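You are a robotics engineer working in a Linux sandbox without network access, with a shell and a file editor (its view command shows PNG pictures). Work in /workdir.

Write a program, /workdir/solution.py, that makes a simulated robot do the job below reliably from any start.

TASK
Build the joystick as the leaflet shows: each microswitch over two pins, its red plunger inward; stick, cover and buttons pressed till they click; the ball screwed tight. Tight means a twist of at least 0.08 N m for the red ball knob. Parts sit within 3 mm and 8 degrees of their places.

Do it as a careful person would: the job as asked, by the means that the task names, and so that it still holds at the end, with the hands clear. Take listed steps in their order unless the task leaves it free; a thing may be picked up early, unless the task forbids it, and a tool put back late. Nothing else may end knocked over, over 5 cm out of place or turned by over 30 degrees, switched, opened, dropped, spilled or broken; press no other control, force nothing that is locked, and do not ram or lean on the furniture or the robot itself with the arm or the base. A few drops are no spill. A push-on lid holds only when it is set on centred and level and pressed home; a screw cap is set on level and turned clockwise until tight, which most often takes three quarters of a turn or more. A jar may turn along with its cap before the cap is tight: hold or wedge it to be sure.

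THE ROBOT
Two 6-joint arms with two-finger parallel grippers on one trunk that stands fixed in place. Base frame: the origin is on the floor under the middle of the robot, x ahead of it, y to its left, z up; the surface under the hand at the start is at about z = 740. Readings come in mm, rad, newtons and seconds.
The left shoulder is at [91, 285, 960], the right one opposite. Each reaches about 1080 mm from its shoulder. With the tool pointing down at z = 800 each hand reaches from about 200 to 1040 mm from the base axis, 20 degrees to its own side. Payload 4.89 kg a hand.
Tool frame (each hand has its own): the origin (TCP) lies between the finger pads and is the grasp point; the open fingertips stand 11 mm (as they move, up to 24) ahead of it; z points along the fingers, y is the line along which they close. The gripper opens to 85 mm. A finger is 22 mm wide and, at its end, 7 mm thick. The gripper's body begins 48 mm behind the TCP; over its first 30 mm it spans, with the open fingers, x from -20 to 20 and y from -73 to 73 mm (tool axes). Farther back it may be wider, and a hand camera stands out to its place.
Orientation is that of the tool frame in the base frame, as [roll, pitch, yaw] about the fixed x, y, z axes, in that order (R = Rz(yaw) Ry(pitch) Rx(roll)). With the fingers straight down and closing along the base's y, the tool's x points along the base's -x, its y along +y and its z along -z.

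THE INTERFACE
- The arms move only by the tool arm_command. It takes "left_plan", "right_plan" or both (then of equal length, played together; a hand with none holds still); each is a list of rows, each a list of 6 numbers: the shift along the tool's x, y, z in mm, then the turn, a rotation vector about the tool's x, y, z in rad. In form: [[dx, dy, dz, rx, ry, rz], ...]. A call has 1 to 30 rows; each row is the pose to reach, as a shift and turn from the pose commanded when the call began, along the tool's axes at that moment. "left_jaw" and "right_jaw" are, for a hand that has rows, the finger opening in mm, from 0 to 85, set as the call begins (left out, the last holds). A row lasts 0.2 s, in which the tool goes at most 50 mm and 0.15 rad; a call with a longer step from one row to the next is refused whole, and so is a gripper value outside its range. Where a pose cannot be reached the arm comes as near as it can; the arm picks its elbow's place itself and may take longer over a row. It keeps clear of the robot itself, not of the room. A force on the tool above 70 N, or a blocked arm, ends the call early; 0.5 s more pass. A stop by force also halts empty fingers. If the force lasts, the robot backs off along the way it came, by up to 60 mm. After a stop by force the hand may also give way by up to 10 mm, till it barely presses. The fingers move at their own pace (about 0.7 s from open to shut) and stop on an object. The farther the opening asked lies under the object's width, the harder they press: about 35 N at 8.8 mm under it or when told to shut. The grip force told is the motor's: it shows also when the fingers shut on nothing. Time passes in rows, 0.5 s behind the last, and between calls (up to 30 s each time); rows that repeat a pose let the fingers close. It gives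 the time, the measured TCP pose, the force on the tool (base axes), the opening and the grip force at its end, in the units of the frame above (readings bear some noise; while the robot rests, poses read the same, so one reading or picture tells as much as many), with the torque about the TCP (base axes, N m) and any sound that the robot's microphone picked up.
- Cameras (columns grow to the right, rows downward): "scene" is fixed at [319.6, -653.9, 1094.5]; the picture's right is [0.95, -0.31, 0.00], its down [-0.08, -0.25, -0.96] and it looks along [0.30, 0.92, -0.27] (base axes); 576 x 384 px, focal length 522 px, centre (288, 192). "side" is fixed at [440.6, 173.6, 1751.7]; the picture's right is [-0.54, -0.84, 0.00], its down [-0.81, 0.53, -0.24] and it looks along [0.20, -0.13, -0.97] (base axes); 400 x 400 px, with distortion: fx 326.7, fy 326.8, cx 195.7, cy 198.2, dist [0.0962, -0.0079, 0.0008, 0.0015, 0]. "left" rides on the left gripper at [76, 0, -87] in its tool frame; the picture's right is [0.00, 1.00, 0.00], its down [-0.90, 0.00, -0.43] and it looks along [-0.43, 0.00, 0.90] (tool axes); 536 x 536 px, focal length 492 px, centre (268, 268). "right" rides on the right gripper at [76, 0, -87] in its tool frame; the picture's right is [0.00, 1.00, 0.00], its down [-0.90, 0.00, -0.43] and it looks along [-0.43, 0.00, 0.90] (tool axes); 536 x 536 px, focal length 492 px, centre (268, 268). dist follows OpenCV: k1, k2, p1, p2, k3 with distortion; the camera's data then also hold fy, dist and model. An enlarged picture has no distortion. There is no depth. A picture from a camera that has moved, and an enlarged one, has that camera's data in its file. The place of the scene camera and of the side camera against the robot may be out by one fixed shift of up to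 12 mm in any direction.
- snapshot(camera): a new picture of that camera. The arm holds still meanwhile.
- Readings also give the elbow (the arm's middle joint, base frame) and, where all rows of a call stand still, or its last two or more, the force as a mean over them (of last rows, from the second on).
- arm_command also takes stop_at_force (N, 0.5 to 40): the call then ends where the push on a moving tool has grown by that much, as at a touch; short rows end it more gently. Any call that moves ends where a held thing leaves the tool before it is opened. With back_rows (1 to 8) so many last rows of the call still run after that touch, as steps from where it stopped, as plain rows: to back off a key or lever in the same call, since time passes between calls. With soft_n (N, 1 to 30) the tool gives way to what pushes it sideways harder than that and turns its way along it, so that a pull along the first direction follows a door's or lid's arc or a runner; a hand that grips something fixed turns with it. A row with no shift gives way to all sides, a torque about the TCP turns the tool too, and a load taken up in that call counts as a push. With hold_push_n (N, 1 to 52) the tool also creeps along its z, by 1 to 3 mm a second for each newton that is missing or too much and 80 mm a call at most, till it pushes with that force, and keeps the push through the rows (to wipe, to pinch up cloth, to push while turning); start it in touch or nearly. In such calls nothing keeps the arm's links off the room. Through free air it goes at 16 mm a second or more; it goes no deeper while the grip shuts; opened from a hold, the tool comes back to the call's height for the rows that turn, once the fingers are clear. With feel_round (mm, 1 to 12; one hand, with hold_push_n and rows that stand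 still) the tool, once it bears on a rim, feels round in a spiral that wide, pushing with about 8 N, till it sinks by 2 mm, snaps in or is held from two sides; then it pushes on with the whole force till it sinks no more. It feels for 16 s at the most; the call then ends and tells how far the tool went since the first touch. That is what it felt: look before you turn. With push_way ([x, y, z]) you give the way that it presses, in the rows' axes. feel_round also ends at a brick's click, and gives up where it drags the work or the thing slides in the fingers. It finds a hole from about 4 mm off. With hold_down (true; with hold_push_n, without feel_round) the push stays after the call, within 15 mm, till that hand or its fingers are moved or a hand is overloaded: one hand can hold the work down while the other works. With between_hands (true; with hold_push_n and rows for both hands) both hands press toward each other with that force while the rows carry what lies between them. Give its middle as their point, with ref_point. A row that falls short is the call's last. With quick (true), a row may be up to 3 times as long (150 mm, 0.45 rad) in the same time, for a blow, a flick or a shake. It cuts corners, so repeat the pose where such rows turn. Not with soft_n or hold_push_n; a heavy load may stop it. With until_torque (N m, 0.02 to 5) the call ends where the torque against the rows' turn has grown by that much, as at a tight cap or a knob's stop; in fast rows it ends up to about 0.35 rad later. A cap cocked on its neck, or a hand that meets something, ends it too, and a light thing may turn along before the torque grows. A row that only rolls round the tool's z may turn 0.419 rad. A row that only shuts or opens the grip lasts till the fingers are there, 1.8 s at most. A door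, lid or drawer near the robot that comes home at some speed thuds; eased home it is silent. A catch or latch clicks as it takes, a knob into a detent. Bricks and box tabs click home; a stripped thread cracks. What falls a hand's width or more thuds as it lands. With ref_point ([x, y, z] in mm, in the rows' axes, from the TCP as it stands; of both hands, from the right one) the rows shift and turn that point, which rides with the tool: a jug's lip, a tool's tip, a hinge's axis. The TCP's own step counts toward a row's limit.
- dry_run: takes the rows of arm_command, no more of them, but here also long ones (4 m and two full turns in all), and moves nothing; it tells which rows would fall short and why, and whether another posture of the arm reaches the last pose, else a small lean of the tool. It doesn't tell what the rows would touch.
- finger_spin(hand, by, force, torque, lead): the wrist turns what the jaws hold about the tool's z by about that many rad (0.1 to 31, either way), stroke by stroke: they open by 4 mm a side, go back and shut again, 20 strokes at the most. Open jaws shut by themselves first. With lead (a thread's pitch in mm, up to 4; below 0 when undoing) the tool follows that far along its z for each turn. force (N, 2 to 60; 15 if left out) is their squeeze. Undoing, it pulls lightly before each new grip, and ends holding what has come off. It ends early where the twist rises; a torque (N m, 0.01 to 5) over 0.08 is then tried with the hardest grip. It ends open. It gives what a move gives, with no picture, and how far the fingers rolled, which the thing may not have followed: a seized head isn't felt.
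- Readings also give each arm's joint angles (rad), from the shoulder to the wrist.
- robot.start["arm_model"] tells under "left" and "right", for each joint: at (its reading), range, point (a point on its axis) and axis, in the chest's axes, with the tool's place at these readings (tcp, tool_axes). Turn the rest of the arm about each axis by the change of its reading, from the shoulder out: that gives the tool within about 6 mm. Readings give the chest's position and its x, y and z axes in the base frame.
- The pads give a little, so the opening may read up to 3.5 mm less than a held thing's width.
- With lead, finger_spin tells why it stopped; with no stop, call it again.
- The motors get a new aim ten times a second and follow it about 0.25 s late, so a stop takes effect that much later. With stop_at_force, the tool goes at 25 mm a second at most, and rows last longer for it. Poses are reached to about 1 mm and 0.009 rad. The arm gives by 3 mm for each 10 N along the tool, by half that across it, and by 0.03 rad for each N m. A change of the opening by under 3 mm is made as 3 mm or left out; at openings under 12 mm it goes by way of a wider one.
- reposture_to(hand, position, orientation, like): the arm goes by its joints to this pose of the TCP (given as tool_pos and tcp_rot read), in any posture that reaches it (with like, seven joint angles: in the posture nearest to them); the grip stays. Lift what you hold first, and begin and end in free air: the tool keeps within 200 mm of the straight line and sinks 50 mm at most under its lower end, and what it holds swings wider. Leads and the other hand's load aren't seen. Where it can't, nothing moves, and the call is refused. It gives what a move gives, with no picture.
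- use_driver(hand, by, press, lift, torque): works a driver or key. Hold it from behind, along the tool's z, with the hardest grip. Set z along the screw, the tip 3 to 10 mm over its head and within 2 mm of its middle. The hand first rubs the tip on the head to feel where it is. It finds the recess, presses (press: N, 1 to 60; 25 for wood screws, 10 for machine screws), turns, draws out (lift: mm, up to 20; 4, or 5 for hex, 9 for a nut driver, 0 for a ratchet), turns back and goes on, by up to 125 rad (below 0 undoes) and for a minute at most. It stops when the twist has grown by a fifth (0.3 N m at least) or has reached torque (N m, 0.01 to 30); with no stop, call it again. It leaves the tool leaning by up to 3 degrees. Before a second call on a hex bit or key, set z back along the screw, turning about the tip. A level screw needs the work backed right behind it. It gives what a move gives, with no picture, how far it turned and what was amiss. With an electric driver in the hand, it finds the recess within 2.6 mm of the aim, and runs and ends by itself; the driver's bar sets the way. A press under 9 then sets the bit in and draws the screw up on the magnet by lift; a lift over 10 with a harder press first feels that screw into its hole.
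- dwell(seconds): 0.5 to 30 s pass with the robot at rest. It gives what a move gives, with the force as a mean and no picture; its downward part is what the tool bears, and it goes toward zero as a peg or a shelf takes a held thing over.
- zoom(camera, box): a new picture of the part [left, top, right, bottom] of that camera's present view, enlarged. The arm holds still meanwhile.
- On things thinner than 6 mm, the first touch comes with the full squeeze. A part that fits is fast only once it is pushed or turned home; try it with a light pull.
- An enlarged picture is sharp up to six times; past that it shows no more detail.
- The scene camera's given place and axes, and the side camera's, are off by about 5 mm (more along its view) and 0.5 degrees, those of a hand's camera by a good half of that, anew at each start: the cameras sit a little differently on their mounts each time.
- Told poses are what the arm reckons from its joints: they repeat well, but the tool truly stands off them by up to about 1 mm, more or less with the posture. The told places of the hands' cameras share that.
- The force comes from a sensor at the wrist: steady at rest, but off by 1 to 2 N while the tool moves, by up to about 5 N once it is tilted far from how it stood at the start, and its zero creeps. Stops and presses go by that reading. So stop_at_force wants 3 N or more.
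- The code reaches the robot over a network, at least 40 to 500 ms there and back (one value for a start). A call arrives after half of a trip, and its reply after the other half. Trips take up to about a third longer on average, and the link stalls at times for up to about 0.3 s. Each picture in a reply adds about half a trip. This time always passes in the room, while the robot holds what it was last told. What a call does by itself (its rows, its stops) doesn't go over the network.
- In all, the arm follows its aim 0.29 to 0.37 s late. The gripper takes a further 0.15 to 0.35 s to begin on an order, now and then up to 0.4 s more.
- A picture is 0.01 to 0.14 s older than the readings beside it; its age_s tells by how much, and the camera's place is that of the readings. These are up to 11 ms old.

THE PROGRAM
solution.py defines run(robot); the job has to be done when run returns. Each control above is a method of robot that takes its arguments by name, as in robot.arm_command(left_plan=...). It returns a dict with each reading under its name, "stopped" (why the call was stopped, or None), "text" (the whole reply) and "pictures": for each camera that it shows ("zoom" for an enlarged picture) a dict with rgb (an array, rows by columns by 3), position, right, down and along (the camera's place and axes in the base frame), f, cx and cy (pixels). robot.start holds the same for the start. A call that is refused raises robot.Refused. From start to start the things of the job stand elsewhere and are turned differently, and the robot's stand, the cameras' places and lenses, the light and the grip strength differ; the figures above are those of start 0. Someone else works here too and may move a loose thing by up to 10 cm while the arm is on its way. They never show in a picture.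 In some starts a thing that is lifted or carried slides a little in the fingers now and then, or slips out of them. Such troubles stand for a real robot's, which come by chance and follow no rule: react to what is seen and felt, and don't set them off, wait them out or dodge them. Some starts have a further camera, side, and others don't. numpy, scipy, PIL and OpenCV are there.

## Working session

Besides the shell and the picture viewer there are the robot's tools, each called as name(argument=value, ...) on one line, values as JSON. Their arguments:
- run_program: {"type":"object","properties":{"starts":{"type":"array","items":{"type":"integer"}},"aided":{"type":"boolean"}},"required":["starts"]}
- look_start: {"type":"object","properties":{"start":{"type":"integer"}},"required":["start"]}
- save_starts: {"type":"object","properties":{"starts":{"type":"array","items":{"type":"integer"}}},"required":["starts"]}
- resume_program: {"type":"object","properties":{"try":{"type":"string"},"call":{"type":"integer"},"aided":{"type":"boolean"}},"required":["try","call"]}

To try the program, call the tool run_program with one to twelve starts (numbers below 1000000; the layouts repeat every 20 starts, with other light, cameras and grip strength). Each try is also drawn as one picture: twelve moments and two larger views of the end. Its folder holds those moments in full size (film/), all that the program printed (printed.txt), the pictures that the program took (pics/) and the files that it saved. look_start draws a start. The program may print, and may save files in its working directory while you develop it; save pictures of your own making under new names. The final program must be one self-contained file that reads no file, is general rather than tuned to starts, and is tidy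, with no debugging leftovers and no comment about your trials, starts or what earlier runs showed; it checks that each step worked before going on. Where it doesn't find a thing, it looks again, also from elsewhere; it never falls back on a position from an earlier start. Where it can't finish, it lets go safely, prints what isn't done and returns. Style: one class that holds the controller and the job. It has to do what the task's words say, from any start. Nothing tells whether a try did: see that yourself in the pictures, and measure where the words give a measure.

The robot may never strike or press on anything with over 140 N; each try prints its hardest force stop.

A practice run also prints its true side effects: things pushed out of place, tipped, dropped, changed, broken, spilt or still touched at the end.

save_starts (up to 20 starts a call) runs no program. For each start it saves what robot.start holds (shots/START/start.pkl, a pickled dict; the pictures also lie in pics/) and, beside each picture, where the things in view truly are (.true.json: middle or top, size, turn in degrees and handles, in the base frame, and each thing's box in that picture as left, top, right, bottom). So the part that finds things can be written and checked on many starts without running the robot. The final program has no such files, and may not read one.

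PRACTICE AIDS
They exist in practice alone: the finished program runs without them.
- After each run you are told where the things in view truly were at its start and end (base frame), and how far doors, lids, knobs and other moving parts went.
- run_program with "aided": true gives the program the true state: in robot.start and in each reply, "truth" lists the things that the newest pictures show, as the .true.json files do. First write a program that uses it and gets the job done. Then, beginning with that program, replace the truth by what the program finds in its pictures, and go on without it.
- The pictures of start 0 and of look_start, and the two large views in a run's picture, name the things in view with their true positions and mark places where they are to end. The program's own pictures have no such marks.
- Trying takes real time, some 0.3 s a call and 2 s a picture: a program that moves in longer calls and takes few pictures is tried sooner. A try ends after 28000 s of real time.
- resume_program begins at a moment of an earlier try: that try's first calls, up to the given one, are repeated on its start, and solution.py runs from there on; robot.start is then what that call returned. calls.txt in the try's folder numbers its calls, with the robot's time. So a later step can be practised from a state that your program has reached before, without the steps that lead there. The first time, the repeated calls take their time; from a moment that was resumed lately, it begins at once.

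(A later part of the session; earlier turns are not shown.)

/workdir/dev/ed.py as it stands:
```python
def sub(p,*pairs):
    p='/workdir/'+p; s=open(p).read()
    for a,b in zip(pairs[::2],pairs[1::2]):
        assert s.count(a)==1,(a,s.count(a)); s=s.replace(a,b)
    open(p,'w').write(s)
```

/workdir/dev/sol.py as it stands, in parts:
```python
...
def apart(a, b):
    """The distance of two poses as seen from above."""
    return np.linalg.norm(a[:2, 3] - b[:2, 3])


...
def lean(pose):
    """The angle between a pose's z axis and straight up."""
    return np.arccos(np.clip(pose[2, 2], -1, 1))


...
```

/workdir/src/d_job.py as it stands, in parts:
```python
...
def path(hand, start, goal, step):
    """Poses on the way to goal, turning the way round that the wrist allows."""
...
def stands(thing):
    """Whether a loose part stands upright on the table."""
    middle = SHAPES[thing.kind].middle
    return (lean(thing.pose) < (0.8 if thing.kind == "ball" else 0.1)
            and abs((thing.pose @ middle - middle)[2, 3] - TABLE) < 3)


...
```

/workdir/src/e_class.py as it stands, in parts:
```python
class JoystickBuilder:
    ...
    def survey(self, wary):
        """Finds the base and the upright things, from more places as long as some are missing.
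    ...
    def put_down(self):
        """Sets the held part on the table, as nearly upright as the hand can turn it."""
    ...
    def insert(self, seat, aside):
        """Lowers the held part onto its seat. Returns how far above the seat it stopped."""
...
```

```bash
cd /workdir && sed -n 400,760p src/e_class.py
```

```text
                    return SimpleNamespace(hand=hand, start=start, way=way)
        return None

    def grasp(self, thing, grip, width):
        """Goes from just before a part onto it, and shuts the fingers."""
        goal, opening = thing.pose @ grip, self.gap()
        way = (self.tool() - goal)[2, 3] / goal[2, 2]
        self.line_up(goal @ frame(z=way), 0.7)
        start = self.aim[self.hand]
        self.move(start @ frame(z=-way), 3.0, stop_at_force=6.0)
        if (inverse(self.tool()) @ goal)[2, 3] < 2.5:
            self.set_jaw(width - 10)
            if abs(self.gap() - width) < 1 + 0.06 * width:
                in_hand = inverse(self.tool()) @ thing.pose
                in_hand[1, 3] = inverse(grip)[1, 3]
                self.held = SimpleNamespace(kind=thing.kind, pose=in_hand, width=self.gap())
                return
            self.set_jaw(opening)
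        self.move(start, 10)
        raise self.upset(f"the fingers missed the {thing.kind}")

    def pick(self, plan):
        """Finds an upright part again from above and from close by, and takes it."""
        thing, grip, kind = plan.thing, plan.grip, plan.thing.kind
        spec, model = KIT[kind], SHAPES[kind]
        self.forget(thing)
        self.use(plan.hand)
        self.travel(at_height(thing.pose @ grip, TRAVEL), jaw=max(50, spec.width + 12))
        seen = best_things(spot_things(self.look(), [kind], thing.pose[:2, 3], 12), {kind: 1}, 0.4)
        if not seen:
            raise RuntimeError(f"the {kind} is not where it was")
        thing.pose = min(like_seats(kind, at_height(seen[0].pose, TABLE)),
                         key=lambda same: abs(heading(inverse(thing.pose) @ same)))

        above = raised(thing.pose @ grip, model.height - spec.tip + 8)
        self.move(at_height(above, TRAVEL), jaw=spec.width + 12)
        self.move(above, 25, rest=2)
        view = self.look(carry(thing.pose, [0, 0, model.height / 2]), 2.2 * model.radius + 30)
        pose, support = fit_standing(view, kind, thing.pose, 0.8, 0.02)
        if support < 0.6:
            raise RuntimeError(f"the {kind} is not where it was")
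        thing.pose = at_height(pose, TABLE)
        self.grasp(thing, grip, spec.width)

    def check_hold(self):
        held = self.held
        if self.gap() < held.width - 5:
            self.held = None
            raise self.upset(f"the {held.kind} slipped out")

    def carry_to(self, goal):
        """Carries the held part over goal, just high enough. Returns whether it got there."""
        points = self.obstacles()
        bodies = [box_corners(box) for box in hand_boxes(self.gap())]
        bodies.append(carry(self.held.pose, SHAPES[self.held.kind].hull))
        height = TABLE
        for pose in path(self.hand, at_height(self.tool(), 0), at_height(goal, 0), 10):
            for body in (carry(pose, body) for body in bodies):
                middle = (body.min(0) + body.max(0))[:2] / 2
                radius = np.linalg.norm(body[:, :2] - middle, axis=1).max() + 30
                under = points[np.linalg.norm(points[:, :2] - middle, axis=1) < radius]
                height = max(height, under[:, 2].max(initial=TABLE) + 10 - body[:, 2].min())
        self.rise(height, step=20)
        self.check_hold()
        arrived = self.move(at_height(goal, self.aim[self.hand][2, 3]), rest=2)
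        self.check_hold()
        return arrived

    def measure_hold(self, view):
        """Brings the held part's place in the hand up to date. Returns whether it was seen."""
        model, pose = SHAPES[self.held.kind], view.tool @ self.held.pose
        pads = view.tool @ frame(z=fingertip(view.gap) - 4)
        twist = 0.03 if model.period else 0
        fits = []
        for spread in ([1, 0.4, 1, 0.006, 0.02, twist], [3, 0.4, 3, 0.006, 0.12, 2 * twist]):
            fits.append(fit_edges(view, [(model, pose)], pads, spread, held=True))
            if fits[-1][1] > 0.8:
                break
        motion, support = best_fit(fits)
        if support > 0.5:
            self.held.pose = inverse(view.tool) @ motion @ pose
        return support > 0.5 and abs(view.gap - self.held.width) < 0.8 + 0.03 * view.gap

    def let_go(self, spare=8):
        """Opens the fingers a little and draws them off the part."""
        held, self.held = self.held, None
        self.set_jaw(held.width + spare)
        back = max(0, depth_in_hand(held.kind, held.pose, held.width)) + 10
        self.move(self.aim[self.hand] @ frame(z=-back), 6)

    def free_places(self, pitch, height):
        """A few poses at which the tool, so pitched, sets its load on a free place; best first."""
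        hand, model, points = self.hand, SHAPES[self.held.kind], self.obstacles()
        places = patch(700, 900, 12, 600, 0)
        inside = [cv2.pointPolygonTest(self.ground, place.tolist(), False) > 0 for place in places]
        places = places[inside]
        space = KDTree(points[:, :2]).query(places)[0] - model.radius
        spots = np.c_[places, np.full(len(places), TABLE + 1)]
        space[overlap(spots[:, None], self.known()) > 0] = -100
        # The tool leans to its own side, where the arm keeps clear of itself and the leaflet.
        turn = SIDE[hand] * np.copysign(np.pi / 2, pitch)
        options = []
        for index in np.argsort(-space)[:300]:
            goal = frame(*places[index])
            for _ in range(2):
                goal = frame(yaw=mid_yaw(hand, goal) + turn) @ FINGERS_DOWN @ frame(pitch=pitch)
                load = (goal @ self.held.pose @ model.middle)[:2, 3]
                goal = frame(*(places[index] - load), TABLE + height) @ goal
            room = clearance(hand_boxes(self.gap() + 8), goal, points)
            way = apart(frame(*places[index]), self.tool() @ self.held.pose @ model.middle)
            merit = (min(space[index], 70) + 5 * min(room, 15) - 0.1 * way - 40 * (way < 50)
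                     + 0.5 * min(70, places[index, 0] - self.ground[..., 0].min())
                     - 0.3 * max(0, goal[0, 3] + 160 - self.far_end) - 3 * reach_cost(hand, goal))
            options.append((merit, goal))
        goals = []
        for _, goal in sorted(options, key=lambda option: -option[0]):
            if all(apart(goal, better) > 70 for better in goals):
                goals.append(goal)
        return goals[:4]

    def put_down(self):
        """Sets the held part on the table, as nearly upright as the hand can turn it."""
        held = self.held
        _, pitch, height = plan_release(held.kind, held.pose[None], held.width)
        for goal in self.free_places(pitch[0], height[0]):
            if self.carry_to(goal):
                self.lower(goal[2, 3] + 6, 4.0)
                if misfit(self.tool(), raised(goal, 6)) < 6:
                    break
            self.rise(self.tool()[2, 3] + 30, step=10)
        self.check_hold()
        self.lower(goal[2, 3] - 4, 1.0, 3.0)
        self.upset_at = (self.tool() @ held.pose @ SHAPES[held.kind].middle)[:3, 3]
        self.let_go()

    def unthread(self, pose):
        """Draws the held plate off the stick; level first, as it jams on a post when cocked."""
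        model, start = SHAPES["plate"], self.aim[self.hand]
        top = carry(pose, model.hull)[:, 2].max()
        level = frame(*pose[:2, 3], top - model.height, heading(pose))
        goal = level @ inverse(pose) @ start
        self.move(goal, 1.0, stop_at_force=10.0)
        self.rise(goal[2, 3] + 10, step=2)
        self.rise(step=10, rest=2)
        self.check_hold()
        view = self.look()
        if not self.locate_base(view, others=[(model, view.tool @ self.held.pose)]):
            self.move(goal, 3.0, stop_at_force=8.0)
            self.let_go()
            raise self.upset("the plate jams on the base")

    def lift_out(self, thing):
        """Sets a part that lies anyhow on a free place. Returns whether there was room to."""
        plan = self.plan_lift(thing)
        if plan is None:
            return False
        self.forget(thing)
        self.use(plan.hand)
        goal = thing.pose @ plan.grip
        back = max(10, depth_in_hand(thing.kind, inverse(plan.grip), plan.width)) + 15
        high = max(back, (goal[2, 3] - TRAVEL) / goal[2, 2])
        self.travel(goal @ frame(z=-high), jaw=plan.width + plan.spare)
        self.move(goal @ frame(z=-back), 20, rest=2)
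        self.grasp(thing, plan.grip, plan.width)
        if thing.kind == "plate" and apart(thing.pose, self.base) < 10 and lean(thing.pose) < 0.7:
            self.unthread(thing.pose)
        self.put_down()
        return True

    def drag_out(self, thing):
        """Drags a part into the open under the shut fingertips. Returns whether there was a way."""
        stuck = any(apart(thing.pose, old) < 5 for old in self.dragged)
        plan = None if stuck else self.plan_drag(thing)
        if plan is None:
            return False
        self.dragged.append(thing.pose)
        self.forget(thing)
        self.use(plan.hand)
        self.travel(at_height(plan.start, TRAVEL), jaw=0)
        self.move(raised(plan.start, 15), 20, rest=2)
        self.line_up(plan.start, 0.7)
        self.upset_at = (thing.pose @ SHAPES[thing.kind].middle)[:3, 3]
        if 0.5 < self.lower(plan.start[2, 3] - 8, 1.5, 3.0) < 13:
            self.move(frame(*plan.way) @ self.aim[plan.hand], 3, hold_push_n=4.0)
            self.aim[plan.hand] = self.tool()
            self.upset_at += (self.tool() - plan.start)[:3, 3]
        self.rise(step=10)
        return True

    def shift(self, thing):
        """Gets a part that lies anyhow into the open; or else a neighbour that hems it in."""
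        near = [t for t in self.loose if t.kind in KIT and apart(t.pose, thing.pose) < 110]
        for other in sorted(near, key=lambda t: apart(t.pose, thing.pose)):
            if (stands(other) and self.drag_out(other) or self.lift_out(other)
                    or self.drag_out(other)):
                if not self.examine(other.kind, self.upset_at):
                    raise RuntimeError(f"the {other.kind} is not where it was put")
                return
        raise RuntimeError(f"there is no room to grip the {thing.kind}")

    def fetch(self, kind):
        """Takes a loose part of this kind, after making room round it if there is none."""
        for _ in range(4):
            self.tidy()
            plans = [self.plan_pick(thing) for thing in self.loose if thing.kind == kind]
            if not plans:
                raise RuntimeError(f"no {kind} is to be seen")
            plan = min(plans, key=lambda plan: plan.cost)
            if plan.room >= 2.5:
                return self.pick(plan)
            self.shift(plan.thing)
        raise RuntimeError(f"there is no room to grip the {kind}")

    def tidy(self):
        """Stands every loose part upright on the table."""
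        for _ in range(8):
            strays = [thing for thing in self.loose if thing.kind in KIT and not stands(thing)]
            if not strays:
                if not self.missing(self.loose):
                    self.upset_at, self.searched = None, []
                return
            self.shift(max(strays, key=lambda thing: thing.pose[2, 3]))
        raise RuntimeError("a part does not stay upright")

    # ------------------------------------------------------------ building in

    def hover(self, seat):
        """Carries the held part over its seat, and measures both it and the base there."""
        kind, model = self.held.kind, SHAPES[self.held.kind]
        goal = self.base @ seat @ inverse(self.held.pose)
        if kind == "cover":
            goal = goal @ frame(-65)
        if not self.carry_to(goal):
            raise self.upset("the arm was stopped on its way")
        close = view = self.look()
        if kind not in ("cover", "plate"):
            middle = carry(view.tool @ self.held.pose, [0, 0, model.height / 2])
            close = self.look(middle, 2 * model.radius + 0.5 * model.height + 20)
        if not self.measure_hold(close):
            raise RuntimeError(f"the {kind} does not sit well in the fingers")
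        if not self.locate_base(view, others=[(model, view.tool @ self.held.pose)]):
            raise RuntimeError("the base is not where it was")

    def insert(self, seat, aside):
        """Lowers the held part onto its seat. Returns how far above the seat it stopped."""
        goal = self.base @ seat @ inverse(self.held.pose) @ frame(*aside)
        self.line_up(goal, 1.0)
        self.lower(goal[2, 3] + KIT[self.held.kind].lead_in + 2, 4.0)
        self.line_up(goal, 0.45)
        self.check_hold()
        return self.lower(goal[2, 3] - 1, 1.5) - 1

    def press_home(self):
        """Pushes the held part down, harder each time, until it clicks."""
        for force in (20, 27, 34):
            if not self.fastened:
                self.follow({self.hand: [self.aim[self.hand]] * 10}, hold_push_n=force)
                self.aim[self.hand] = raised(self.tool(), -0.45 * self.force()[2])
        self.move(at_height(self.aim[self.hand], self.tool()[2, 3]), 3)
        return self.fastened

    def screw_tight(self):
        """Spins the ball down its thread, then tightens it and measures the twist."""
        hand = self.hand
        for _ in range(6):
            self.call("finger_spin", hand=hand, by=25.0, force=25, torque=0.06, lead=1.0)
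            self.aim[hand] = self.tool()
            if not self.reading["stopped"]:
                continue
            self.set_jaw(0)
            start, rest = self.aim[hand], self.reading[hand + "_ft_torque"][2]
            self.follow({hand: [start @ frame(yaw=0.02 * row) for row in range(1, 31)]},
                        until_torque=TIGHT)
            twist = self.reading[hand + "_ft_torque"][2] - rest
            if twist > 0.6 * TIGHT:
                return True
        return False

    def check_seated(self, kind, seat):
        """Looks whether a part that was let go sits in its place."""
        model = SHAPES[kind]
        self.rise(TRAVEL + 25 * (kind == "ball"), rest=2, jaw=60)
        view = self.look()
        self.built.append((kind, seat))
        seen = self.locate_base(view)
        self.built.pop()
        pose = self.base @ seat
        spread = [0.7, 0.7, 1.0, 0.01, 0.01, 0.02 if model.period else 0]
        motion, support = fit_edges(view, [(model, pose)], pose, spread, self.assembly())
        found = motion @ pose
        if not seen or support < 0.5 or apart(found, pose) > 2.5 or abs(found - pose)[2, 3] > 4:
            raise self.upset(f"the {kind} does not sit in its place")
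        self.built.append((kind, seat))

    def build_in(self, kind):
        spec = KIT[kind]
        self.fetch(kind)
        _, seat = self.choose_seat(self.hand, kind, inverse(self.held.pose))
        self.fastened = False
        for aside in TRIES:
            self.hover(seat)
            short = self.insert(seat, aside)
            if spec.clicks:
                home = -3 < short < spec.lead_in and self.press_home()
            else:
                home = short < (spec.lead_in - 3 if kind == "ball" else 1.5)
            if home:
                break
        else:
            raise RuntimeError(f"the {kind} does not go in")
        if kind == "ball":
            self.fastened = self.screw_tight()
        self.let_go(3 if kind == "switch" else 8)
        if kind == "ball" and not self.fastened:
            raise self.upset("the ball does not come tight")
        self.check_seated(kind, seat)

    # ------------------------------------------------------------ the job

    def to_do(self):
        """The parts that are still to be built in, in the leaflet's order."""
        return [kind for kind in KIT for _ in self.free_seats(kind)]

    def take_stock(self, mishaps):
        """Frees the hand and finds everything anew."""
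        if self.held:
            self.put_down()
        views, sightings = self.survey(wary=self.upset_at is not None or mishaps > 1)
        if mishaps:
            self.find_strays(views, sightings)

    def build(self):
        """Works step by step, and gives up when one step keeps going wrong."""
        uncalibrated, mishaps = list(SIDE), 0
        while self.to_do() and mishaps < 7:
            try:
                if mishaps or self.base is None:
                    self.take_stock(mishaps)
                if uncalibrated:
                    self.calibrate(uncalibrated[0])
                    del uncalibrated[0]
                elif self.to_do():
                    self.build_in(self.to_do()[0])
                mishaps = 0
            except (RuntimeError, self.robot.Refused) as mishap:
                print(f"Mishap: {mishap}.")
                mishaps += 1
        with suppress(RuntimeError, self.robot.Refused):
            if self.held:
                self.put_down()
        self.rise(TRAVEL + 80)
        if self.to_do():
            print("Not built in:", ", ".join(self.to_do()))


def run(robot):
    JoystickBuilder(robot).build()
```

```bash
cd /workdir && cat src/a_head.py; cat dev/build.sh; cat dev/ed.py; cat dev/tail.py
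```

```text
"""Builds the joystick kit with two arms, guided by the hand cameras.

Lengths are in mm, angles in rad, poses are 4 x 4 matrices. A part's own frame has its origin
under its middle, with z up when the part stands as it is built in.
"""
from collections import Counter
from contextlib import suppress
from types import SimpleNamespace

import cv2
import numpy as np
from scipy.optimize import least_squares
from scipy.spatial import ConvexHull, KDTree
from scipy.spatial.transform import Rotation

TABLE = 740.0
SIDE = {"left": 1, "right": -1}
FINGERS_DOWN = np.diag([-1.0, 1.0, -1.0, 1.0])
PICTURE = 536


# ---------------------------------------------------------------- poses

def frame(x=0.0, y=0.0, z=0.0, yaw=0.0, pitch=0.0, roll=0.0):
    pose = np.eye(4)
    pose[:3, :3] = Rotation.from_euler("xyz", [roll, pitch, yaw]).as_matrix()
    pose[:3, 3] = x, y, z
    return pose


def inverse(pose):
    return np.linalg.inv(pose)


def carry(pose, points):
    """Points as a pose, or each of a stack of poses, places them."""
    shift = pose[:, None, :3, 3] if pose.ndim == 3 else pose[:3, 3]
    return np.asarray(points, float) @ pose[..., :3, :3].swapaxes(-1, -2) + shift


def raised(pose, height):
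    return frame(z=height) @ pose


def from_steps(steps):
    """The pose (or poses) of a shift and a rotation vector."""
    steps = np.asarray(steps, float)
    pose = np.tile(np.eye(4), steps.shape[:-1] + (1, 1))
    pose[..., :3, :3] = Rotation.from_rotvec(steps[..., 3:]).as_matrix()
    pose[..., :3, 3] = steps[..., :3]
    return pose


def to_steps(pose):
    return np.r_[pose[:3, 3], Rotation.from_matrix(pose[:3, :3]).as_rotvec()]


def wrap(angle):
    return (angle + np.pi) % (2 * np.pi) - np.pi


def heading(pose):
    return np.arctan2(-pose[0, 1], pose[1, 1])


def apart(a, b):
    """The distance of two poses as seen from above."""
    return np.linalg.norm(a[:2, 3] - b[:2, 3])


def misfit(a, b):
    """How much two poses differ, with a degree counting about as much as a mm."""
    return np.linalg.norm(to_steps(inverse(a) @ b) * [1, 1, 1, 60, 60, 60])


def lean(pose):
    """The angle between a pose's z axis and straight up."""
    return np.arccos(np.clip(pose[2, 2], -1, 1))
#!/bin/bash
# build.sh [tail.py ["SALT=..;POOL=..;COUNT=..;TOSS=.."]]: concatenates the sources into solution.py
cd /workdir; cat src/?_*.py > solution.py; cp solution.py dev/sol.py
if [ -n "$1" ]; then cat dev/$1 >> solution.py; fi
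if [ -n "$2" ]; then echo "$2" >> solution.py; cat dev/inject.py >> solution.py; fi
python3 -m py_compile solution.py
def sub(p,*pairs):
    p='/workdir/'+p; s=open(p).read()
    for a,b in zip(pairs[::2],pairs[1::2]):
        assert s.count(a)==1,(a,s.count(a)); s=s.replace(a,b)
    open(p,'w').write(s)


# ======== DEV
import time as _time, pickle as _pickle, traceback as _tb
_LOG = open("log.txt", "w"); _N = [0]; _T0 = _time.time(); _REC = []; _SEEN = set(); _STRAY = []
np.set_printoptions(suppress=True, precision=2, linewidth=200)
_SURVEYS = []
def _vrec(v): return dict(n=v.n, tool=v.tool, camera=v.camera, f=v.f, centre=v.centre, gap=v.gap, wood=v.wood)
def log(*a):
    print(*a, file=_LOG); _LOG.flush()
def _short(P):
    s = to_steps(P); return f"[{s[0]:.2f} {s[1]:.2f} {s[2]:.2f} | {s[3]:.3f} {s[4]:.3f} {s[5]:.3f}]"
def _name(m): return next(k for k, v in SHAPES.items() if v is m)
_fit = fit_edges
_QUIET = [False]
def fit_edges(view, parts, pivot, spread, others=(), held=False, plain=False):
    M, s = _fit(view, parts, pivot, spread, others, held, plain)
    if not _QUIET[0] and not plain:
        log("   fit", view.n, _name(parts[0][0]), len(parts), "held" if held else "", _short(inverse(pivot) @ M @ pivot), f"sup {s:.2f}")
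        _REC.append(dict(n=view.n, tool=view.tool, camera=view.camera, f=view.f, centre=view.centre, gap=view.gap, wood=view.wood,
                         parts=[(_name(m), p) for m, p in parts], pivot=pivot, spread=spread, others=[(_name(m), p) for m, p in others], held=held, M=M, sup=s))
    return M, s
_ls = least_squares
def least_squares(*a, **k):
    r = _ls(*a, **k); log("   calib", np.round(r.x, 4).tolist(), "max", np.abs(r.fun).max().round(2)); return r
class Dev(JoystickBuilder):
    pics = 0
    def call(self, control, **a):
        _N[0] += 1
        if _N[0] > 1300 or self.reading["time_s"] > 4500 or _time.time() - _T0 > 4200: raise SystemExit("budget")
        r = super().call(control, **a)
        if control in ("snapshot", "zoom"):
            p = next(iter(r["pictures"].values())); cv2.imwrite(f"v{_N[0]:03d}.png", p["rgb"][..., ::-1])
            for t in r.get("truth") or []:
                key = (t["name"], tuple(t["centre"]), t.get("tilt"))
                if (t.get("tilt") or 0) > 3 and "leaflet" not in t["name"] and key not in _SEEN: _SEEN.add(key); log("   TILT", t["name"], t["centre"], t["tilt"])
            return r
        h = self.hand; R = self.reading
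        opts = {k: v for k, v in a.items() if not k.endswith("_plan")}
        extra = [l for l in r["text"].split("\n") if not l.startswith(("left", "right", "chest", "time")) and l != R["stopped"]]
        e = (self.tool(h) - self.aim[h] @ from_steps(a.get(h + "_plan", [[0] * 6])[-1]))[:3, 3]
        log(_N[0], f"t{R['time_s']:.0f}", h[0], control[:3], len(a.get(h + "_plan", [])), opts or "", "pos", R[h + "_tool_pos"], f"y{np.degrees(heading(self.tool(h))):.0f}", f"tilt{180 - np.degrees(lean(self.tool(h))):.0f}", "err", e.round(1).tolist(),
            "F", R[h + "_wrist_force"], "Tz", R[h + "_ft_torque"][2], "gap", R[h + "_finger_gap"], (R["stopped"] or "").replace("the force on the tool changed by as much as was asked; the commanded pose now lies on the row's line, as far along as the tool got", "TOUCH"), extra or "")
        return r
    def look(self, *a, **k):
        v = super().look(*a, **k); v.n = _N[0]; return v
    def survey(self, *a, **k):
        _QUIET[0] = True
        try: views, seen = super().survey(*a, **k)
        finally: _QUIET[0] = False
        log("SURVEY base", self.base[:2, 3], round(np.degrees(heading(self.base))), [(t.kind, t.pose[:2, 3].round().tolist(), round(float(t.quality), 2)) for t in self.loose], "views", len(views), "missing", dict(self.missing(self.loose)))
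        _SURVEYS.append(dict(views=[_vrec(v) for v in views], known=[(_name(m), p) for m, p in self.known()], missing=list(self.missing(self.loose)), far_end=self.far_end, upset_at=self.upset_at)); _pickle.dump(_SURVEYS, open("surveys.pkl", "wb"))
        return views, seen
    def plan_lift(self, thing):
        p = super().plan_lift(thing)
        log("PLAN", thing.kind, f"lean {np.degrees(lean(thing.pose)):.0f}", p and (p.hand, p.width, p.spare, f"tilt {180 - np.degrees(lean(thing.pose @ p.grip)):.0f}"))
        return p
    def plan_drag(self, thing):
        t0 = _time.time(); r = super().plan_drag(thing); log("PLAN drag", thing.kind, r and (r.start[:3, 3].round(), r.way.round()), f"{_time.time() - t0:.0f}s"); return r
    def let_go(self, *a):
        if not a: log("RELEASE", self.held.kind, f"lean {np.degrees(lean(self.tool() @ self.held.pose)):.0f} tool {180 - np.degrees(lean(self.tool())):.0f}", self.tool()[:3, 3].round())
        return super().let_go(*a)
_fs = identify
def identify(views, kind, place, known, seats):
    _QUIET[0] = True; t0 = _time.time()
    try: P, s = _fs(views, kind, place, known, seats)
    finally: _QUIET[0] = False
    log("STRAY", views[0].n, kind, np.round(place), f"{_time.time() - t0:.0f}s", "->", carry(P, [0, 0, SHAPES[kind].height / 2]).round(1), f"lean {np.degrees(lean(P)):.0f} sup {s:.2f}")
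    _STRAY.append(dict(views=[dict(n=v.n, tool=v.tool, camera=v.camera, f=v.f, centre=v.centre, gap=v.gap, wood=v.wood) for v in views], kind=kind, place=place, seats=seats, known=[(_name(m), p) for m, p in known], P=P, sup=s))
    _pickle.dump(_STRAY, open("strays.pkl", "wb"))
    return P, s
def _wrap(name):
    f = getattr(JoystickBuilder, name)
    def g(self, *a, **k):
        log("--", name, [x for x in a if isinstance(x, (str, int, float))], f"wall {_time.time() - _T0:.0f}")
        r = f(self, *a, **k)
        if isinstance(r, (bool, float, np.floating, np.bool_)): log("   ->", name, round(float(r), 2))
        return r
    setattr(Dev, name, g)
_print = print
def print(*a, **k):
    if k: return _print(*a, **k)
    log("!!", *a); _print(_N[0], *a)
for _n in ("fetch", "insert", "put_down", "screw_tight", "calibrate", "check_seated", "shift"):
    if hasattr(JoystickBuilder, _n): _wrap(_n)
_CLASS = [Dev]
def run(robot):
    b = _CLASS[0](robot)
    try: b.build()
    except BaseException:
        log(_tb.format_exc()); print(_tb.format_exc()[-400:])
    _pickle.dump(_REC, open("fits.pkl", "wb")); _pickle.dump(_STRAY, open("strays.pkl", "wb"))
    print("built", len(b.built), "calls", _N[0], "t", b.reading["time_s"], "wall", round(_time.time() - _T0), "MB", __import__("resource").getrusage(0).ru_maxrss // 1024)
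```

```bash
cd /workdir/dev && cat > /tmp/e1.py <<'EOF'
import sys; sys.path.insert(0,'/workdir/dev')
from ed import sub
sub('src/e_class.py',
"""        stuck = any(apart(thing.pose, old) < 5 for old in self.dragged)
""",
"""        stuck = any(apart(thing.pose, old) < 5 and abs(lean(thing.pose) - lean(old)) < 0.1
                    for old in self.dragged)
""",
"""        if self.held:
            self.put_down()
        views, sightings = self.survey(""",
"""        if self.held:
            self.put_down()
        self.dragged = []
        views, sightings = self.survey(""")
sub('src/d_job.py', """(0.8 if thing.kind == "ball" else 0.1)""", """(0.8 if thing.kind == "ball" else 0.15)""")
EOF
python3 /tmp/e1.py && ./build.sh && export OMP_NUM_THREADS=1 && (timeout 500 python3 mock.py 0 1 2 2>&1 | uniq | tail -8); cat inject.py
```

```text
0 11 219 2.0
   drag switch [  4. -20.   0.]
1 11 228 2.9
2 11 217 2.5

class Inject(Dev):
    """Lets parts fall on purpose, to exercise the recovery."""
    def __init__(self, robot):
        super().__init__(robot)
        self.rng = np.random.default_rng(int(abs(robot.start["left_tool_pos"][0] * 10 + robot.start["right_tool_pos"][1] * 10)) + SALT)
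        self.todo = set(self.rng.choice(POOL, COUNT, replace=False).tolist()); self.arm = False
    def hover(self, seat):
        n = len(self.built)
        if n not in self.todo: return super().hover(seat)
        self.todo.remove(n); w = self.held.width; kind = self.held.kind
        if self.rng.random() < globals().get("LATE", 0):
            super().hover(seat)
            goal = self.base @ seat @ frame(*self.rng.normal(0, 0.7, 2), 0, self.rng.normal(0, 0.015)) @ inverse(self.held.pose)
            self.line_up(goal, 1.0); z = self.rng.uniform(goal[2, 3] + KIT[kind].lead_in + 2, max(goal[2, 3] + KIT[kind].lead_in + 3, self.tool()[2, 3]))
            self.lower(z, 4.0); self.set_jaw(w + 8); log("INJECT late", kind, round(z - goal[2, 3]))
            self.rise(); self.set_jaw(w - 10); self.check_hold()
        if kind not in ("plate", "cover") and self.rng.random() < TOSS:
            pitch = self.rng.uniform(1.0, 1.25); goal = self.free_places(pitch, 50.0)[0]; self.carry_to(goal)
            self.lower(TABLE + self.rng.uniform(35, 60), 4.0); self.set_jaw(w + 14); log("INJECT toss", kind)
            self.move(self.aim[self.hand] @ frame(z=-40)); self.set_jaw(w - 10); self.check_hold()
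        self.arm = True
        return super().hover(seat)
    def move(self, goal, step=40.0, rest=0, **options):
        if not (self.arm and rest == 2 and self.held): return super().move(goal, step, rest, **options)
        self.arm = False; w = self.held.width
        poses = path(self.hand, self.aim[self.hand], goal, step); k = int(self.rng.integers(len(poses))) if self.rng.random() < 0.6 else len(poses) - 1
        if k > 2: self.follow({self.hand: poses[:k - 2]})
        self.follow({self.hand: poses[max(0, k - 2):k + 1]}, jaw=w + 8); log("INJECT slip", self.held.kind, k, len(poses))
        self.set_jaw(w - 10)
        return False
_CLASS[0] = Inject
```

```bash
cd /workdir && cat src/c_vision.py
```

```text
# ---------------------------------------------------------------- pictures

def make_view(picture, tool, mount, gap, wood):
    """A hand camera's picture with its place, and with a mask of what the fingers hide."""
    view = SimpleNamespace(rgb=picture["rgb"].astype(np.float32), tool=tool, camera=tool @ mount,
                           f=picture["f"], centre=np.array([picture["cx"], picture["cy"]]) - 0.5,
                           gap=gap, wood=wood, slopes={}, colours=None)
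    view.brightness = np.sqrt(cv2.GaussianBlur(view.rgb.mean(2), (0, 0), 4) + 10)
    fingers = hand_boxes(gap)[:6] + [[-1.5, -0.7, 0], [1.5, 0.7, 1.5]]
    view.hidden = silhouette(PICTURE, [project(view, carry(tool, box_corners(box)))
                                       for box in fingers])
    return view


def project(view, points):
    local = (points - view.camera[:3, 3]) @ view.camera[:3, :3]
    return local[..., :2] / np.maximum(local[..., 2:], 1) * view.f + view.centre


def sample(image, pixels, outside=0.0):
    return cv2.remap(image, pixels.astype(np.float32), None, cv2.INTER_LINEAR,
                     borderMode=cv2.BORDER_CONSTANT, borderValue=outside)


def log_colour(rgb):
    """Brightness, red over green and green over blue, as logarithms."""
    red, green, blue = cv2.split(np.log(cv2.GaussianBlur(rgb.astype(np.float32), (0, 0), 0.7) + 8))
    return green, red - green, green - blue


def wood_colour(rgb):
    """The table top's colour, which serves as the camera's white balance."""
    light, red, yellow = log_colour(rgb)
    wood = (red > 0.03) & (red < 0.55) & (yellow > 0.18) & (yellow < 0.7) & (light > 3.8)
    return np.array([np.median(channel[wood]) for channel in (light, red, yellow)])


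def colour_maps(view):
    """For each colour that the shapes name, how well every pixel fits it (0 to 1)."""
    def ramp(values, start, end):
        return np.clip((values - start) / (end - start), 0, 1)

    if view.colours is None:
        light, red, yellow = (c - np.float32(w) for c, w in zip(log_colour(view.rgb), view.wood))
        cool = -(0.16 * red + 0.25 * yellow) / 0.088
        wood = ramp(cool, 0.65, 0.4) * ramp(red, 0.2, 0.1) * ramp(yellow, 0.25, 0.13)
        weight, window = wood * (view.hidden == 0), (2 * round(0.092 * view.f) + 1,) * 2
        total, count = (cv2.blur(cv2.blur(image, window), window)
                        for image in (light * weight, weight))
        light = light - total / (count + 0.02)
        blue = ramp(cool, 1.45, 1.8) * ramp(light, -0.9, -0.6)
        grey = ramp(cool, 0.4, 0.7) * ramp(red, 0.06, -0.03) * (1 - blue)
        dark, pure = grey * ramp(light, 0.08, -0.12), ramp(red, 0.25, 0.45)
        streaks = cv2.morphologyEx(light, cv2.MORPH_GRADIENT, np.ones((5, 5)))
        view.colours = {
            "table": np.maximum(wood, blue),
            "dark": dark,
            "black": np.maximum(dark, ramp(light, -0.45, -0.7) * (1 - pure)),
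            "light": grey * ramp(light, -0.15, 0.05),
            "white": 0.35 + 0.65 * grey * ramp(light, -0.3, -0.05),
            "red": pure,
            "reddish": np.maximum(pure, ramp(red - 0.64 * yellow, 0.08, 0.2)),
            "warm": ramp(cool, 0.6, 0.2) * ramp(light, -0.8, -0.5),
            "steel": ramp(streaks, 0.1, 0.25),
            "yellow": ramp(yellow, 0.1, 0.22) * ramp(red, 0.25, 0.15) * ramp(light, -0.4, -0.1)}
        for image in view.colours.values():
            image[view.hidden > 0] = 0.4
    return view.colours


def search_colours(view, model, centre, reach, floor=TABLE):
    """The best places for a model near centre, by its colours: a list of (score, pose)."""
    probes = [np.linalg.norm(points, axis=1).max() for _, _, points in model.colours]
    border = int(max(probes) / model.grid) + 2
    half = int(reach / model.grid) + border
    ticks = np.arange(-half, half + 1) * model.grid
    x, y = np.meshgrid(centre[0] + ticks, centre[1] + ticks)
    layers = [np.max([sample(colour_maps(view)[colour],
                             project(view, np.stack([x, y, np.full_like(x, floor + z)], -1)), 0.4)
                      for z in heights], axis=0) for colour, heights, _ in model.colours]

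    size = 2 * int(probes[0] / model.grid) + 3
    likely = cv2.dilate(layers[0], np.ones((size, size), np.uint8)) > 0.6
    likely[:border] = likely[-border:] = likely[:, :border] = likely[:, -border:] = False
    count = max(1, int(model.period * model.radius / model.grid / 2))
    scores, yaws, cells = np.zeros(x.size), np.zeros(x.size), np.flatnonzero(likely)
    for yaw in np.arange(count) * model.period / count:
        cell, score = cells, 1.0
        for layer, (_, _, points) in zip(layers, model.colours):
            shifts = np.round(turned(points, yaw) / model.grid).astype(int) @ [1, len(ticks)]
            match = sum(layer.ravel()[cell + shift] for shift in shifts) / len(points)
            cell, score = cell[match > 0.45], (score * match)[match > 0.45]
        better = score > scores[cell]
        scores[cell[better]], yaws[cell[better]] = score[better], yaw

    found, scores = [], scores ** (1 / len(layers))
    while scores.max() > 0.62 and len(found) < 8:
        best = scores.argmax()
        at = x.flat[best], y.flat[best]
        found.append((scores[best], frame(*at, floor, yaws[best])))
        scores[np.hypot(x - at[0], y - at[1]).ravel() <= 0.9 * model.radius] = 0
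    return found


def outline(model, eye):
    """A model's edge samples for a camera at eye, with the contours of its round bodies."""
    edges = model.edges
    facing = ((eye[:2] - edges[:, :2]) * edges[:, [4, 3]] * [1, -1]).sum(1)
    shown = (edges[:, 7] * facing >= 0) | (eye[2] < edges[:, 2])
    shown &= (edges[:, 7] != BELOW) | (eye[2] < 0.6 * np.linalg.norm(eye))
    rows = [edges[shown, :7]]
    for x, y, radius, bottom, top, contrast in model.drums:
        distance = np.hypot(eye[0] - x, eye[1] - y)
        if distance > max(2 * radius, 0.15 * abs(eye[2] - top)):
            levels = np.linspace(bottom, top, int((top - bottom) / 2.5) + 1)
            for side in (-1, 1):
                turn = np.arctan2(eye[1] - y, eye[0] - x) + side * np.arccos(radius / distance)
                flank = x + radius * np.cos(turn), y + radius * np.sin(turn)
                rows.append([[*flank, z, 0, 0, side, contrast] for z in levels])
    if model.ball:
        height, radius = model.ball
        sight = eye - [0, 0, height]
        ratio = radius / np.linalg.norm(sight)
        axes = Rotation.align_vectors([sight], [[0, 0, 1]])[0]
        ring = rim(radius * np.sqrt(1 - ratio ** 2), radius * ratio, REDDER, count=64)
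        rows.append(np.c_[axes.apply(ring[:, :3]) + [0, 0, height], axes.apply(ring[:, 3:6]),
                          ring[:, 6]])
    return np.vstack(rows)


def shadowed(points, eye, planes):
    """Which points a convex solid, given by its planes, hides from the eye."""
    start = points @ planes[:, :3].T + planes[:, 3] + 0.25
    change = (eye - points) @ planes[:, :3].T
    crossing = -start / np.where(np.abs(change) < 1e-9, 1e-9, change)
    enter = np.where(change <= -1e-9, crossing, 0).max(1, initial=0)
    leave = np.where(change > -1e-9, crossing, 1).min(1, initial=1)
    return enter < leave


def visible_edges(view, parts, others=(), held=False, plain=False):
    """Points, directions and contrasts of what a view shows of parts, each a (model, pose)."""
    eye = view.camera[:3, 3]
    rows = []
    for model, pose in parts:
        local = outline(model, carry(inverse(pose), eye))
        rows.append(np.c_[carry(pose, local[:, :3]), local[:, 3:6] @ pose[:3, :3].T, local[:, 6]])
    rows = np.vstack(rows)
    pixels = project(view, rows[:, :3])
    shown = (np.abs(pixels - PICTURE / 2) < PICTURE / 2 - 4).all(1)
    free = sample(view.hidden, pixels[None])[0] == 0
    if held:
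        in_tool = carry(inverse(view.tool), rows[:, :3])
        free |= np.abs(in_tool[:, 1]) < view.gap / 2 - 0.7
    rows = rows[shown & free]
    for model, pose in [*parts, *others]:
        for solid in model.solids:
            rows = rows[~shadowed(rows[:, :3], eye, solid.planes @ inverse(pose))]
    return rows[:, :3], rows[:, 3:6], CONTRASTS[rows[:, 6].astype(int)] * (not (held or plain))


def outward(view, points, directions):
    """The pixels of edge points and the normals there that point out of the part."""
    pixels = project(view, points)
    tangent = project(view, points + 0.1 * directions) - pixels
    tangent /= np.linalg.norm(tangent, axis=-1, keepdims=True) + 1e-9
    return pixels, tangent[..., ::-1] * [-1, 1]


def edge_strength(view, blur, pixels, normals, contrasts):
    """The height of the colour step across pixels, in the sense that contrasts asks for."""
    if blur not in view.slopes:
        smooth = cv2.GaussianBlur(view.rgb, (0, 0), blur)
        view.slopes[blur] = [cv2.Sobel(smooth, -1, *order, scale=np.hypot(blur, 0.8) / 3.2)
                             for order in ((1, 0), (0, 1))]
    normals = normals.astype(np.float32)
    step = sum(sample(slope, pixels) * normals[..., [axis]]
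               for axis, slope in enumerate(view.slopes[blur]))
    return np.where(contrasts.any(-1), np.maximum(0, -(step * contrasts).sum(-1)),
                    np.sqrt((step ** 2).mean(-1)))


def edge_match(view, motions, points, directions, contrasts, blur):
    """For each motion of some edges, how plainly the view shows them there (0 to 1)."""
    few = slice(None, None, len(points) // 150 + 1)
    pixels, normals = outward(view, carry(motions, points[few]),
                              directions[few] @ motions[:, :3, :3].transpose(0, 2, 1))
    strength = edge_strength(view, blur, pixels, normals, contrasts[few])
    strength /= sample(view.brightness, pixels, 10.0)
    return (strength / (strength + 2)).mean(1)


def edge_offsets(view, pixels, normals, contrasts, reach):
    """How far along its normal each expected edge is truly seen; NaN where it is not."""
    ticks = np.arange(-round(2 * reach) - 1, round(2 * reach) + 2) / 2
    line = pixels[:, None] + ticks[:, None] * normals[:, None]
    strength = np.mean([edge_strength(view, 0.8, line + shift * normals[:, None, ::-1] * [1, -1],
                                      normals[:, None], contrasts[:, None])
                        for shift in (-1.2, 0, 1.2)], axis=0)
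    strength /= sample(view.brightness, pixels[:, None], 10.0)
    before, middle, after = strength[:, :-2], strength[:, 1:-1], strength[:, 2:]
    peaks = (middle >= before) & (middle > after) & (middle > 0.55)
    rank = peaks * middle / (middle + 2) * np.exp(-(ticks[1:-1] / reach) ** 2)
    best = np.arange(len(pixels)), rank.argmax(1)
    bend = np.minimum(before[best] - 2 * middle[best] + after[best], -1e-6)
    offsets = ticks[1:-1][best[1]] + np.clip((before[best] - after[best]) / bend, -1, 1) / 4
    return np.where(peaks[best], offsets, np.nan)


def fit_edges(view, parts, pivot, spread, others=(), held=False, plain=False):
    """Moves parts as one body onto their edges in the view.

    spread holds the likely error of each shift and turn about the frame pivot. Returns the
    motion, and the share of the expected edges that the view then bears out.
    """
    def motion(steps):
        return pivot @ from_steps(steps) @ inverse(pivot)

    def edges_at(steps):
        moved = [(model, motion(steps) @ pose) for model, pose in parts]
        return visible_edges(view, moved, others, held, plain)

    spread = np.asarray(spread, float) + 1e-6
    steps = np.zeros(6)
    points, directions, contrasts = edges_at(steps)
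    if len(points) < 20:
        return np.eye(4), 0.0
    scale = view.f / np.linalg.norm(points.mean(0) - view.camera[:3, 3])
    lever = np.linalg.norm(points - pivot[:3, 3], axis=1).mean()
    doubt = scale * max(spread[:3].max(), lever * spread[3:].max())

    # Random trials, drawn ever closer round the best ones, bring the edges within reach.
    random = np.random.default_rng(0)
    trials = np.r_[[steps], random.normal(size=(1200, 6)) * spread]
    for width in (0.3, 0.15, 0.07, 0.04):
        blur = float(np.clip(round(width * doubt / 2), 1, 5))
        score = edge_match(view, motion(trials), points, directions, contrasts, blur)
        score -= 0.002 * ((trials / spread) ** 2).sum(1)
        best = trials[np.argsort(-score)[:12]]
        trials = np.r_[best, np.repeat(best, 30, 0) + random.normal(size=(360, 6)) * spread * width]
    steps = best[0]

    tolerance = max(1.0, 0.2 * scale)
    for reach in tolerance * np.array([3.5, 3, 2.5, 2, 2, 1.5, 1.5]):
        points, directions, contrasts = edges_at(steps)
        if len(points) < 20:
            return np.eye(4), 0.0
        pixels, normals = outward(view, points, directions)
        offsets = edge_offsets(view, pixels, normals, contrasts, reach)
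        back = carry(inverse(motion(steps)), points)
        slopes = np.array([((project(view, carry(motion(steps + 1e-2 * d), back)) - pixels)
                            * normals).sum(1) * 1e2 for d in np.diag(spread)]).T
        weight = np.nan_to_num(1 / (1 + (3 * offsets / reach) ** 2)) * 7 / np.sqrt(len(points))
        weight /= 0.3 * tolerance
        change = np.linalg.lstsq(np.r_[slopes * weight[:, None], np.eye(6)],
                                 np.r_[np.nan_to_num(offsets) * weight, -steps / spread],
                                 rcond=None)[0]
        steps = steps + change * spread
    return motion(steps), float(np.mean(np.abs(offsets) < tolerance))


def fit_standing(view, kind, pose, shift=2.0, turn=0.06, others=()):
    """The pose of an upright part that is expected near pose, and the edges' support for it."""
    model = SHAPES[kind]
    spread = [shift, shift, 0.5, 0, 0, turn if model.period else 0]
    motion, support = fit_edges(view, [(model, pose)], pose, spread, others)
    return motion @ pose, support


def best_fit(fits):
    return max(fits, key=lambda fit: fit[1])


def spot_things(view, kinds, centre, reach):
    """Upright things of these kinds that the view shows near centre."""
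    things = []
    for kind in kinds:
        # Colours hardly tell how the stick is turned, or which way round the cover stands.
        turn = 0.4 if kind == "stick" else 0.08
        yaws = HALVES if kind == "cover" else [0]
        for score, pose in search_colours(view, SHAPES[kind], centre, reach):
            support = 0.7
            if kind != "pack":
                pose, support = best_fit(fit_standing(view, kind, pose @ frame(yaw=yaw), 2.0, turn)
                                         for yaw in yaws)
            things.append(SimpleNamespace(kind=kind, pose=pose, quality=score * support))
    return things


def covers(thing, other):
    """Whether the middle of other lies on the ground that thing takes up."""
    middle = carry(inverse(thing.pose), other.pose[:3, 3])
    return (np.abs(middle[:2]) < SHAPES[thing.kind].extent + 5).all()


def best_things(sightings, counts, least):
    """The surest sightings that do not overlap, at most counts[kind] of each kind."""
    things = []
    for new in sorted(sightings, key=lambda thing: -thing.quality):
        room = sum(thing.kind == new.kind for thing in things) < counts[new.kind]
        clash = any(covers(thing, new) or covers(new, thing) for thing in things)
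        if room and not clash and new.quality > least:
            things.append(new)
    return things


# ---------------------------------------------------------------- parts that lie anyhow

def covered(view, parts):
    """A mask of what these parts, each a (model, pose), take up in the view."""
    mask = silhouette(PICTURE, [project(view, carry(pose, solid.corners))
                                for model, pose in parts for solid in model.solids])
    return cv2.dilate(mask, np.ones((3, 3))) > 0


def usual_ground(view, known):
    """For each pixel, how surely it shows the table or one of the known parts."""
    return np.maximum(colour_maps(view)["table"], covered(view, known))


def ground_round(view, part, known):
    """How much of a band round a part is usual ground; round a printed picture it is none."""
    distance = cv2.distanceTransform(np.uint8(~covered(view, [part])), cv2.DIST_L2, 3)
    band = (distance > 5) & (distance < 30) & (view.hidden == 0)
    return usual_ground(view, known)[band].sum() / (band.sum() + 1)


def evidence(view, kind, known):
    """For each pixel, how far it speaks for (above 0) or against a stray part of this kind."""
    tint, colours = SHAPES[kind].tint, colour_maps(view)
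    weight, usual = np.ones_like(colours["table"]), colours["table"].copy()
    for model, pose in known:
        mask = covered(view, [(model, pose)])
        weight[mask] = 0 if model.tint == tint else 0.25 if kind in SHINY else 1
        usual[mask] = colours[model.tint][mask]
    match = colours[tint]
    if kind in SHINY:
        match = np.maximum(1 - usual, colours["steel"]) + SHINY[kind]
    return (match - 0.5) * weight * (view.hidden == 0)


def silhouette(size, clouds):
    """A mask of the convex hulls of these clouds of pixels."""
    mask = np.zeros((size, size), np.uint8)
    for pixels in clouds:
        hull = cv2.convexHull((16 * pixels.clip(-2e4, 2e4)).astype(np.int32))
        cv2.fillConvexPoly(mask, hull, 1, shift=4)
    return mask


def colour_score(view, layer, model, poses):
    """For each pose, how much of the evidence in layer the model's silhouette takes in."""
    scale = len(layer) / PICTURE
    clouds = [(project(view, carry(poses, s.corners)) + 0.5) * scale - 0.5 for s in model.solids]
    masks = (silhouette(len(layer), pixels) for pixels in zip(*clouds))
    gain = np.array([cv2.mean(layer, mask)[0] * cv2.countNonZero(mask) for mask in masks])
    distance = np.linalg.norm((poses @ model.middle)[:, :3, 3] - view.camera[:3, 3], axis=1)
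    return gain / (0.5 * model.area * (scale * view.f / distance) ** 2)


def detail_score(view, model, poses, blur, known):
    """For poses close to the first one, how well the view shows the model's edges and marks."""
    points, directions, contrasts = visible_edges(view, [(model, poses[0])], known, plain=True)
    score = np.zeros(len(poses))
    if len(points):
        shown = edge_match(view, poses @ inverse(poses[0]), points, directions, contrasts, blur)
        score += (shown - 0.15) * len(points) / len(outline(model, np.array([50, 0, 200])))
    for colour, marks in model.marks:
        score += 0.1 * sample(colour_maps(view)[colour], project(view, carry(poses, marks))).sum(1)
    return score


def spot_strays(view, kind, known, places):
    """The likeliest of a grid of places to hold a stray part of this kind: (score, place)."""
    model, spacing = SHAPES[kind], places[0, 1, 0] - places[0, 0, 0]
    size = np.sqrt(model.area) / spacing
    places = places + [0, 0, min(model.height / 2, model.radius)]
    pixels = project(view, places)
    blob = cv2.GaussianBlur(sample(evidence(view, kind, known), pixels), (0, 0), 0.3 * size)
    usual = sample(usual_ground(view, known), pixels, 0.4)
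    # Round a part its colour ends, and there is mostly the table or something known.
    ring = circle(1.6 * max(model.radius, model.height / 2) / spacing + 0.3 * size).astype(int)
    alike = np.sort([np.roll(blob, shift, (0, 1)) for shift in ring], 0)[-3:].mean(0)
    usual = np.mean([np.roll(usual, shift, (0, 1)) for shift in ring], 0)
    score = blob - alike.clip(-0.15) - (0.6 - usual).clip(0) - 0.07
    peaks = (score > 0.05) & (blob == cv2.dilate(blob, np.ones((round(size),) * 2)))
    return list(zip(score[peaks], places[peaks]))


def fit_stray(views, kind, place, known, thorough):
    """The pose of a part that lies anyhow near a place, from several views.

    A crowd of random poses is improved and thinned out, by their colours and details.
    """
    model, middle = SHAPES[kind], SHAPES[kind].middle
    random = np.random.default_rng(0)
    layers = [cv2.resize(evidence(view, kind, known), None, fx=0.25, fy=0.25,
                         interpolation=cv2.INTER_AREA) for view in views]
    known = [(other, pose) for other, pose in known
             if apart(pose, frame(*place)) < other.radius + model.radius + 50]
    flat = kind in ("plate", "cover")
    turn = min(0.35, 9 / max(model.radius, model.height / 2))

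    def score(poses, blur):
        skin = carry(poses, model.skin[::len(model.skin) // 60 + 1])
        total = -0.04 * np.maximum(overlap(skin, [] if flat else known) - 1, 0)
        total -= 0.02 * np.maximum(hovering(skin, known) - 4, 0)
        for view, layer in zip(views, layers):
            total += colour_score(view, layer, model, poses) / len(views) / (1 + thorough)
            if blur:
                total += detail_score(view, model, poses, blur, known) / len(views)
        return total

    def improve(pose, widths, details):
        for width in widths:
            steps = random.normal(size=(24, 6)) * width * [5, 5, 5, turn, turn, turn]
            steps *= (random.random((24, 6)) < 0.6) * (np.arange(24) > 0)[:, None]
            trials = pose @ middle @ from_steps(steps) @ inverse(middle)
            scores = score(trials, details * float(np.clip(round(8 * width), 1, 5)))
            pose = trials[scores.argmax()]
        return scores.max(), pose

    def thin_out(poses, widths, keep, details=True):
        results = sorted((improve(pose, widths, details) for pose in poses), key=lambda r: -r[0])
        return np.array([pose for _, pose in results[:keep]])

    def scatter(spots, keep):
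        angles = random.uniform(-1, 1, (len(spots), 3)) * ([0.3, 0.3, np.pi] if flat else np.pi)
        turns = Rotation.from_euler("xyz", angles).as_rotvec()
        poses = from_steps(np.c_[spots, turns]) @ inverse(middle)
        return poses[np.argsort(-score(poses, 0))[:keep]]

    spots = [*place[:2], TABLE] + random.uniform([-40, -40, 3], [40, 40, 85], (100, 200, 3))
    weight = sum(sample(cv2.blur(layer, (7, 7)), project(view, spots) / 4)
                 for view, layer in zip(views, layers))
    spots = spots.reshape(-1, 3)[np.argsort(-weight.ravel())]
    if thorough:
        poses = thin_out(scatter(spots[:3000].repeat(5, 0), 300), (1, 0.7, 0.5), 100)
        poses = thin_out(poses, (0.7, 0.5, 0.4, 0.3), 30)
    else:
        poses = thin_out(scatter(spots[:800].repeat(4, 0), 40), (1, 0.8, 0.6, 0.5, 0.4), 10, False)
        poses = thin_out(poses, (0.5, 0.3, 0.3, 0.2), 6, False)
    spots = (poses @ middle)[:3, :3, 3].repeat(600, 0)
    poses = thin_out([*poses, *scatter(spots, 24)], (0.6, 0.4, 0.3, 0.3), 8)
    poses = thin_out(poses, (0.4, 0.3, 0.2, 0.2), 2)
    # Turned over, a part may cast much the same silhouettes.
    flips = from_steps(np.c_[np.zeros((4, 3)), np.pi * np.eye(4, 3)])[2 * flat:]
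    poses = np.vstack(poses[:, None] @ middle @ flips @ inverse(middle))
    poses = thin_out(poses, (0.5, 0.3, 0.2, 0.2, 0.15, 0.1), 3)
    return thin_out(poses, (0.2, 0.15, 0.1, 0.1, 0.07, 0.05, 0.04), 1)[0]


def identify(views, kind, place, known, seats):
    """How a part lies near a place, upright, in one of seats or anyhow, and the views' support."""
    def judged(pose):
        parts, spread = [(SHAPES[kind], pose)], [0.5, 0.5, 0.5, 0.02, 0.02, 0.02]
        if (hovering(carry(pose, SHAPES[kind].skin)[None], known)[0] > 6
                or np.median([ground_round(view, *parts, known) for view in views]) < 0.35):
            return pose, 0.0
        return pose, np.mean([fit_edges(view, parts, pose, spread, known, plain=True)[1]
                              for view in views])

    fit = judged(fit_stray(views, kind, place, known, False))
    if fit[1] < 0.7:
        guesses = [fit_standing(view, kind, seat, 1.5, 0.02, known)[0]
                   for view in views for seat in seats if apart(seat, frame(*place)) < 60]
        guesses += [thing.pose for view in views for thing in spot_things(view, [kind], place, 45)]
        fit = best_fit([fit, *(guess for guess in map(judged, guesses) if guess[1] > 0.7)])
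    if fit[1] < 0.7:
        fit = best_fit([fit, judged(fit_stray(views, kind, place, known, True))])
    return fit
```

```bash
cd /workdir && dev/build.sh && awk 'length>100' solution.py | wc -l && tail -5 solution.py && cp solution.py /tmp/solution_026.py && md5sum solution.py
```

```text
0
            print("Not built in:", ", ".join(self.to_do()))


def run(robot):
    JoystickBuilder(robot).build()
871dfa93edff87c2c3ae632273646e5e  solution.py
```

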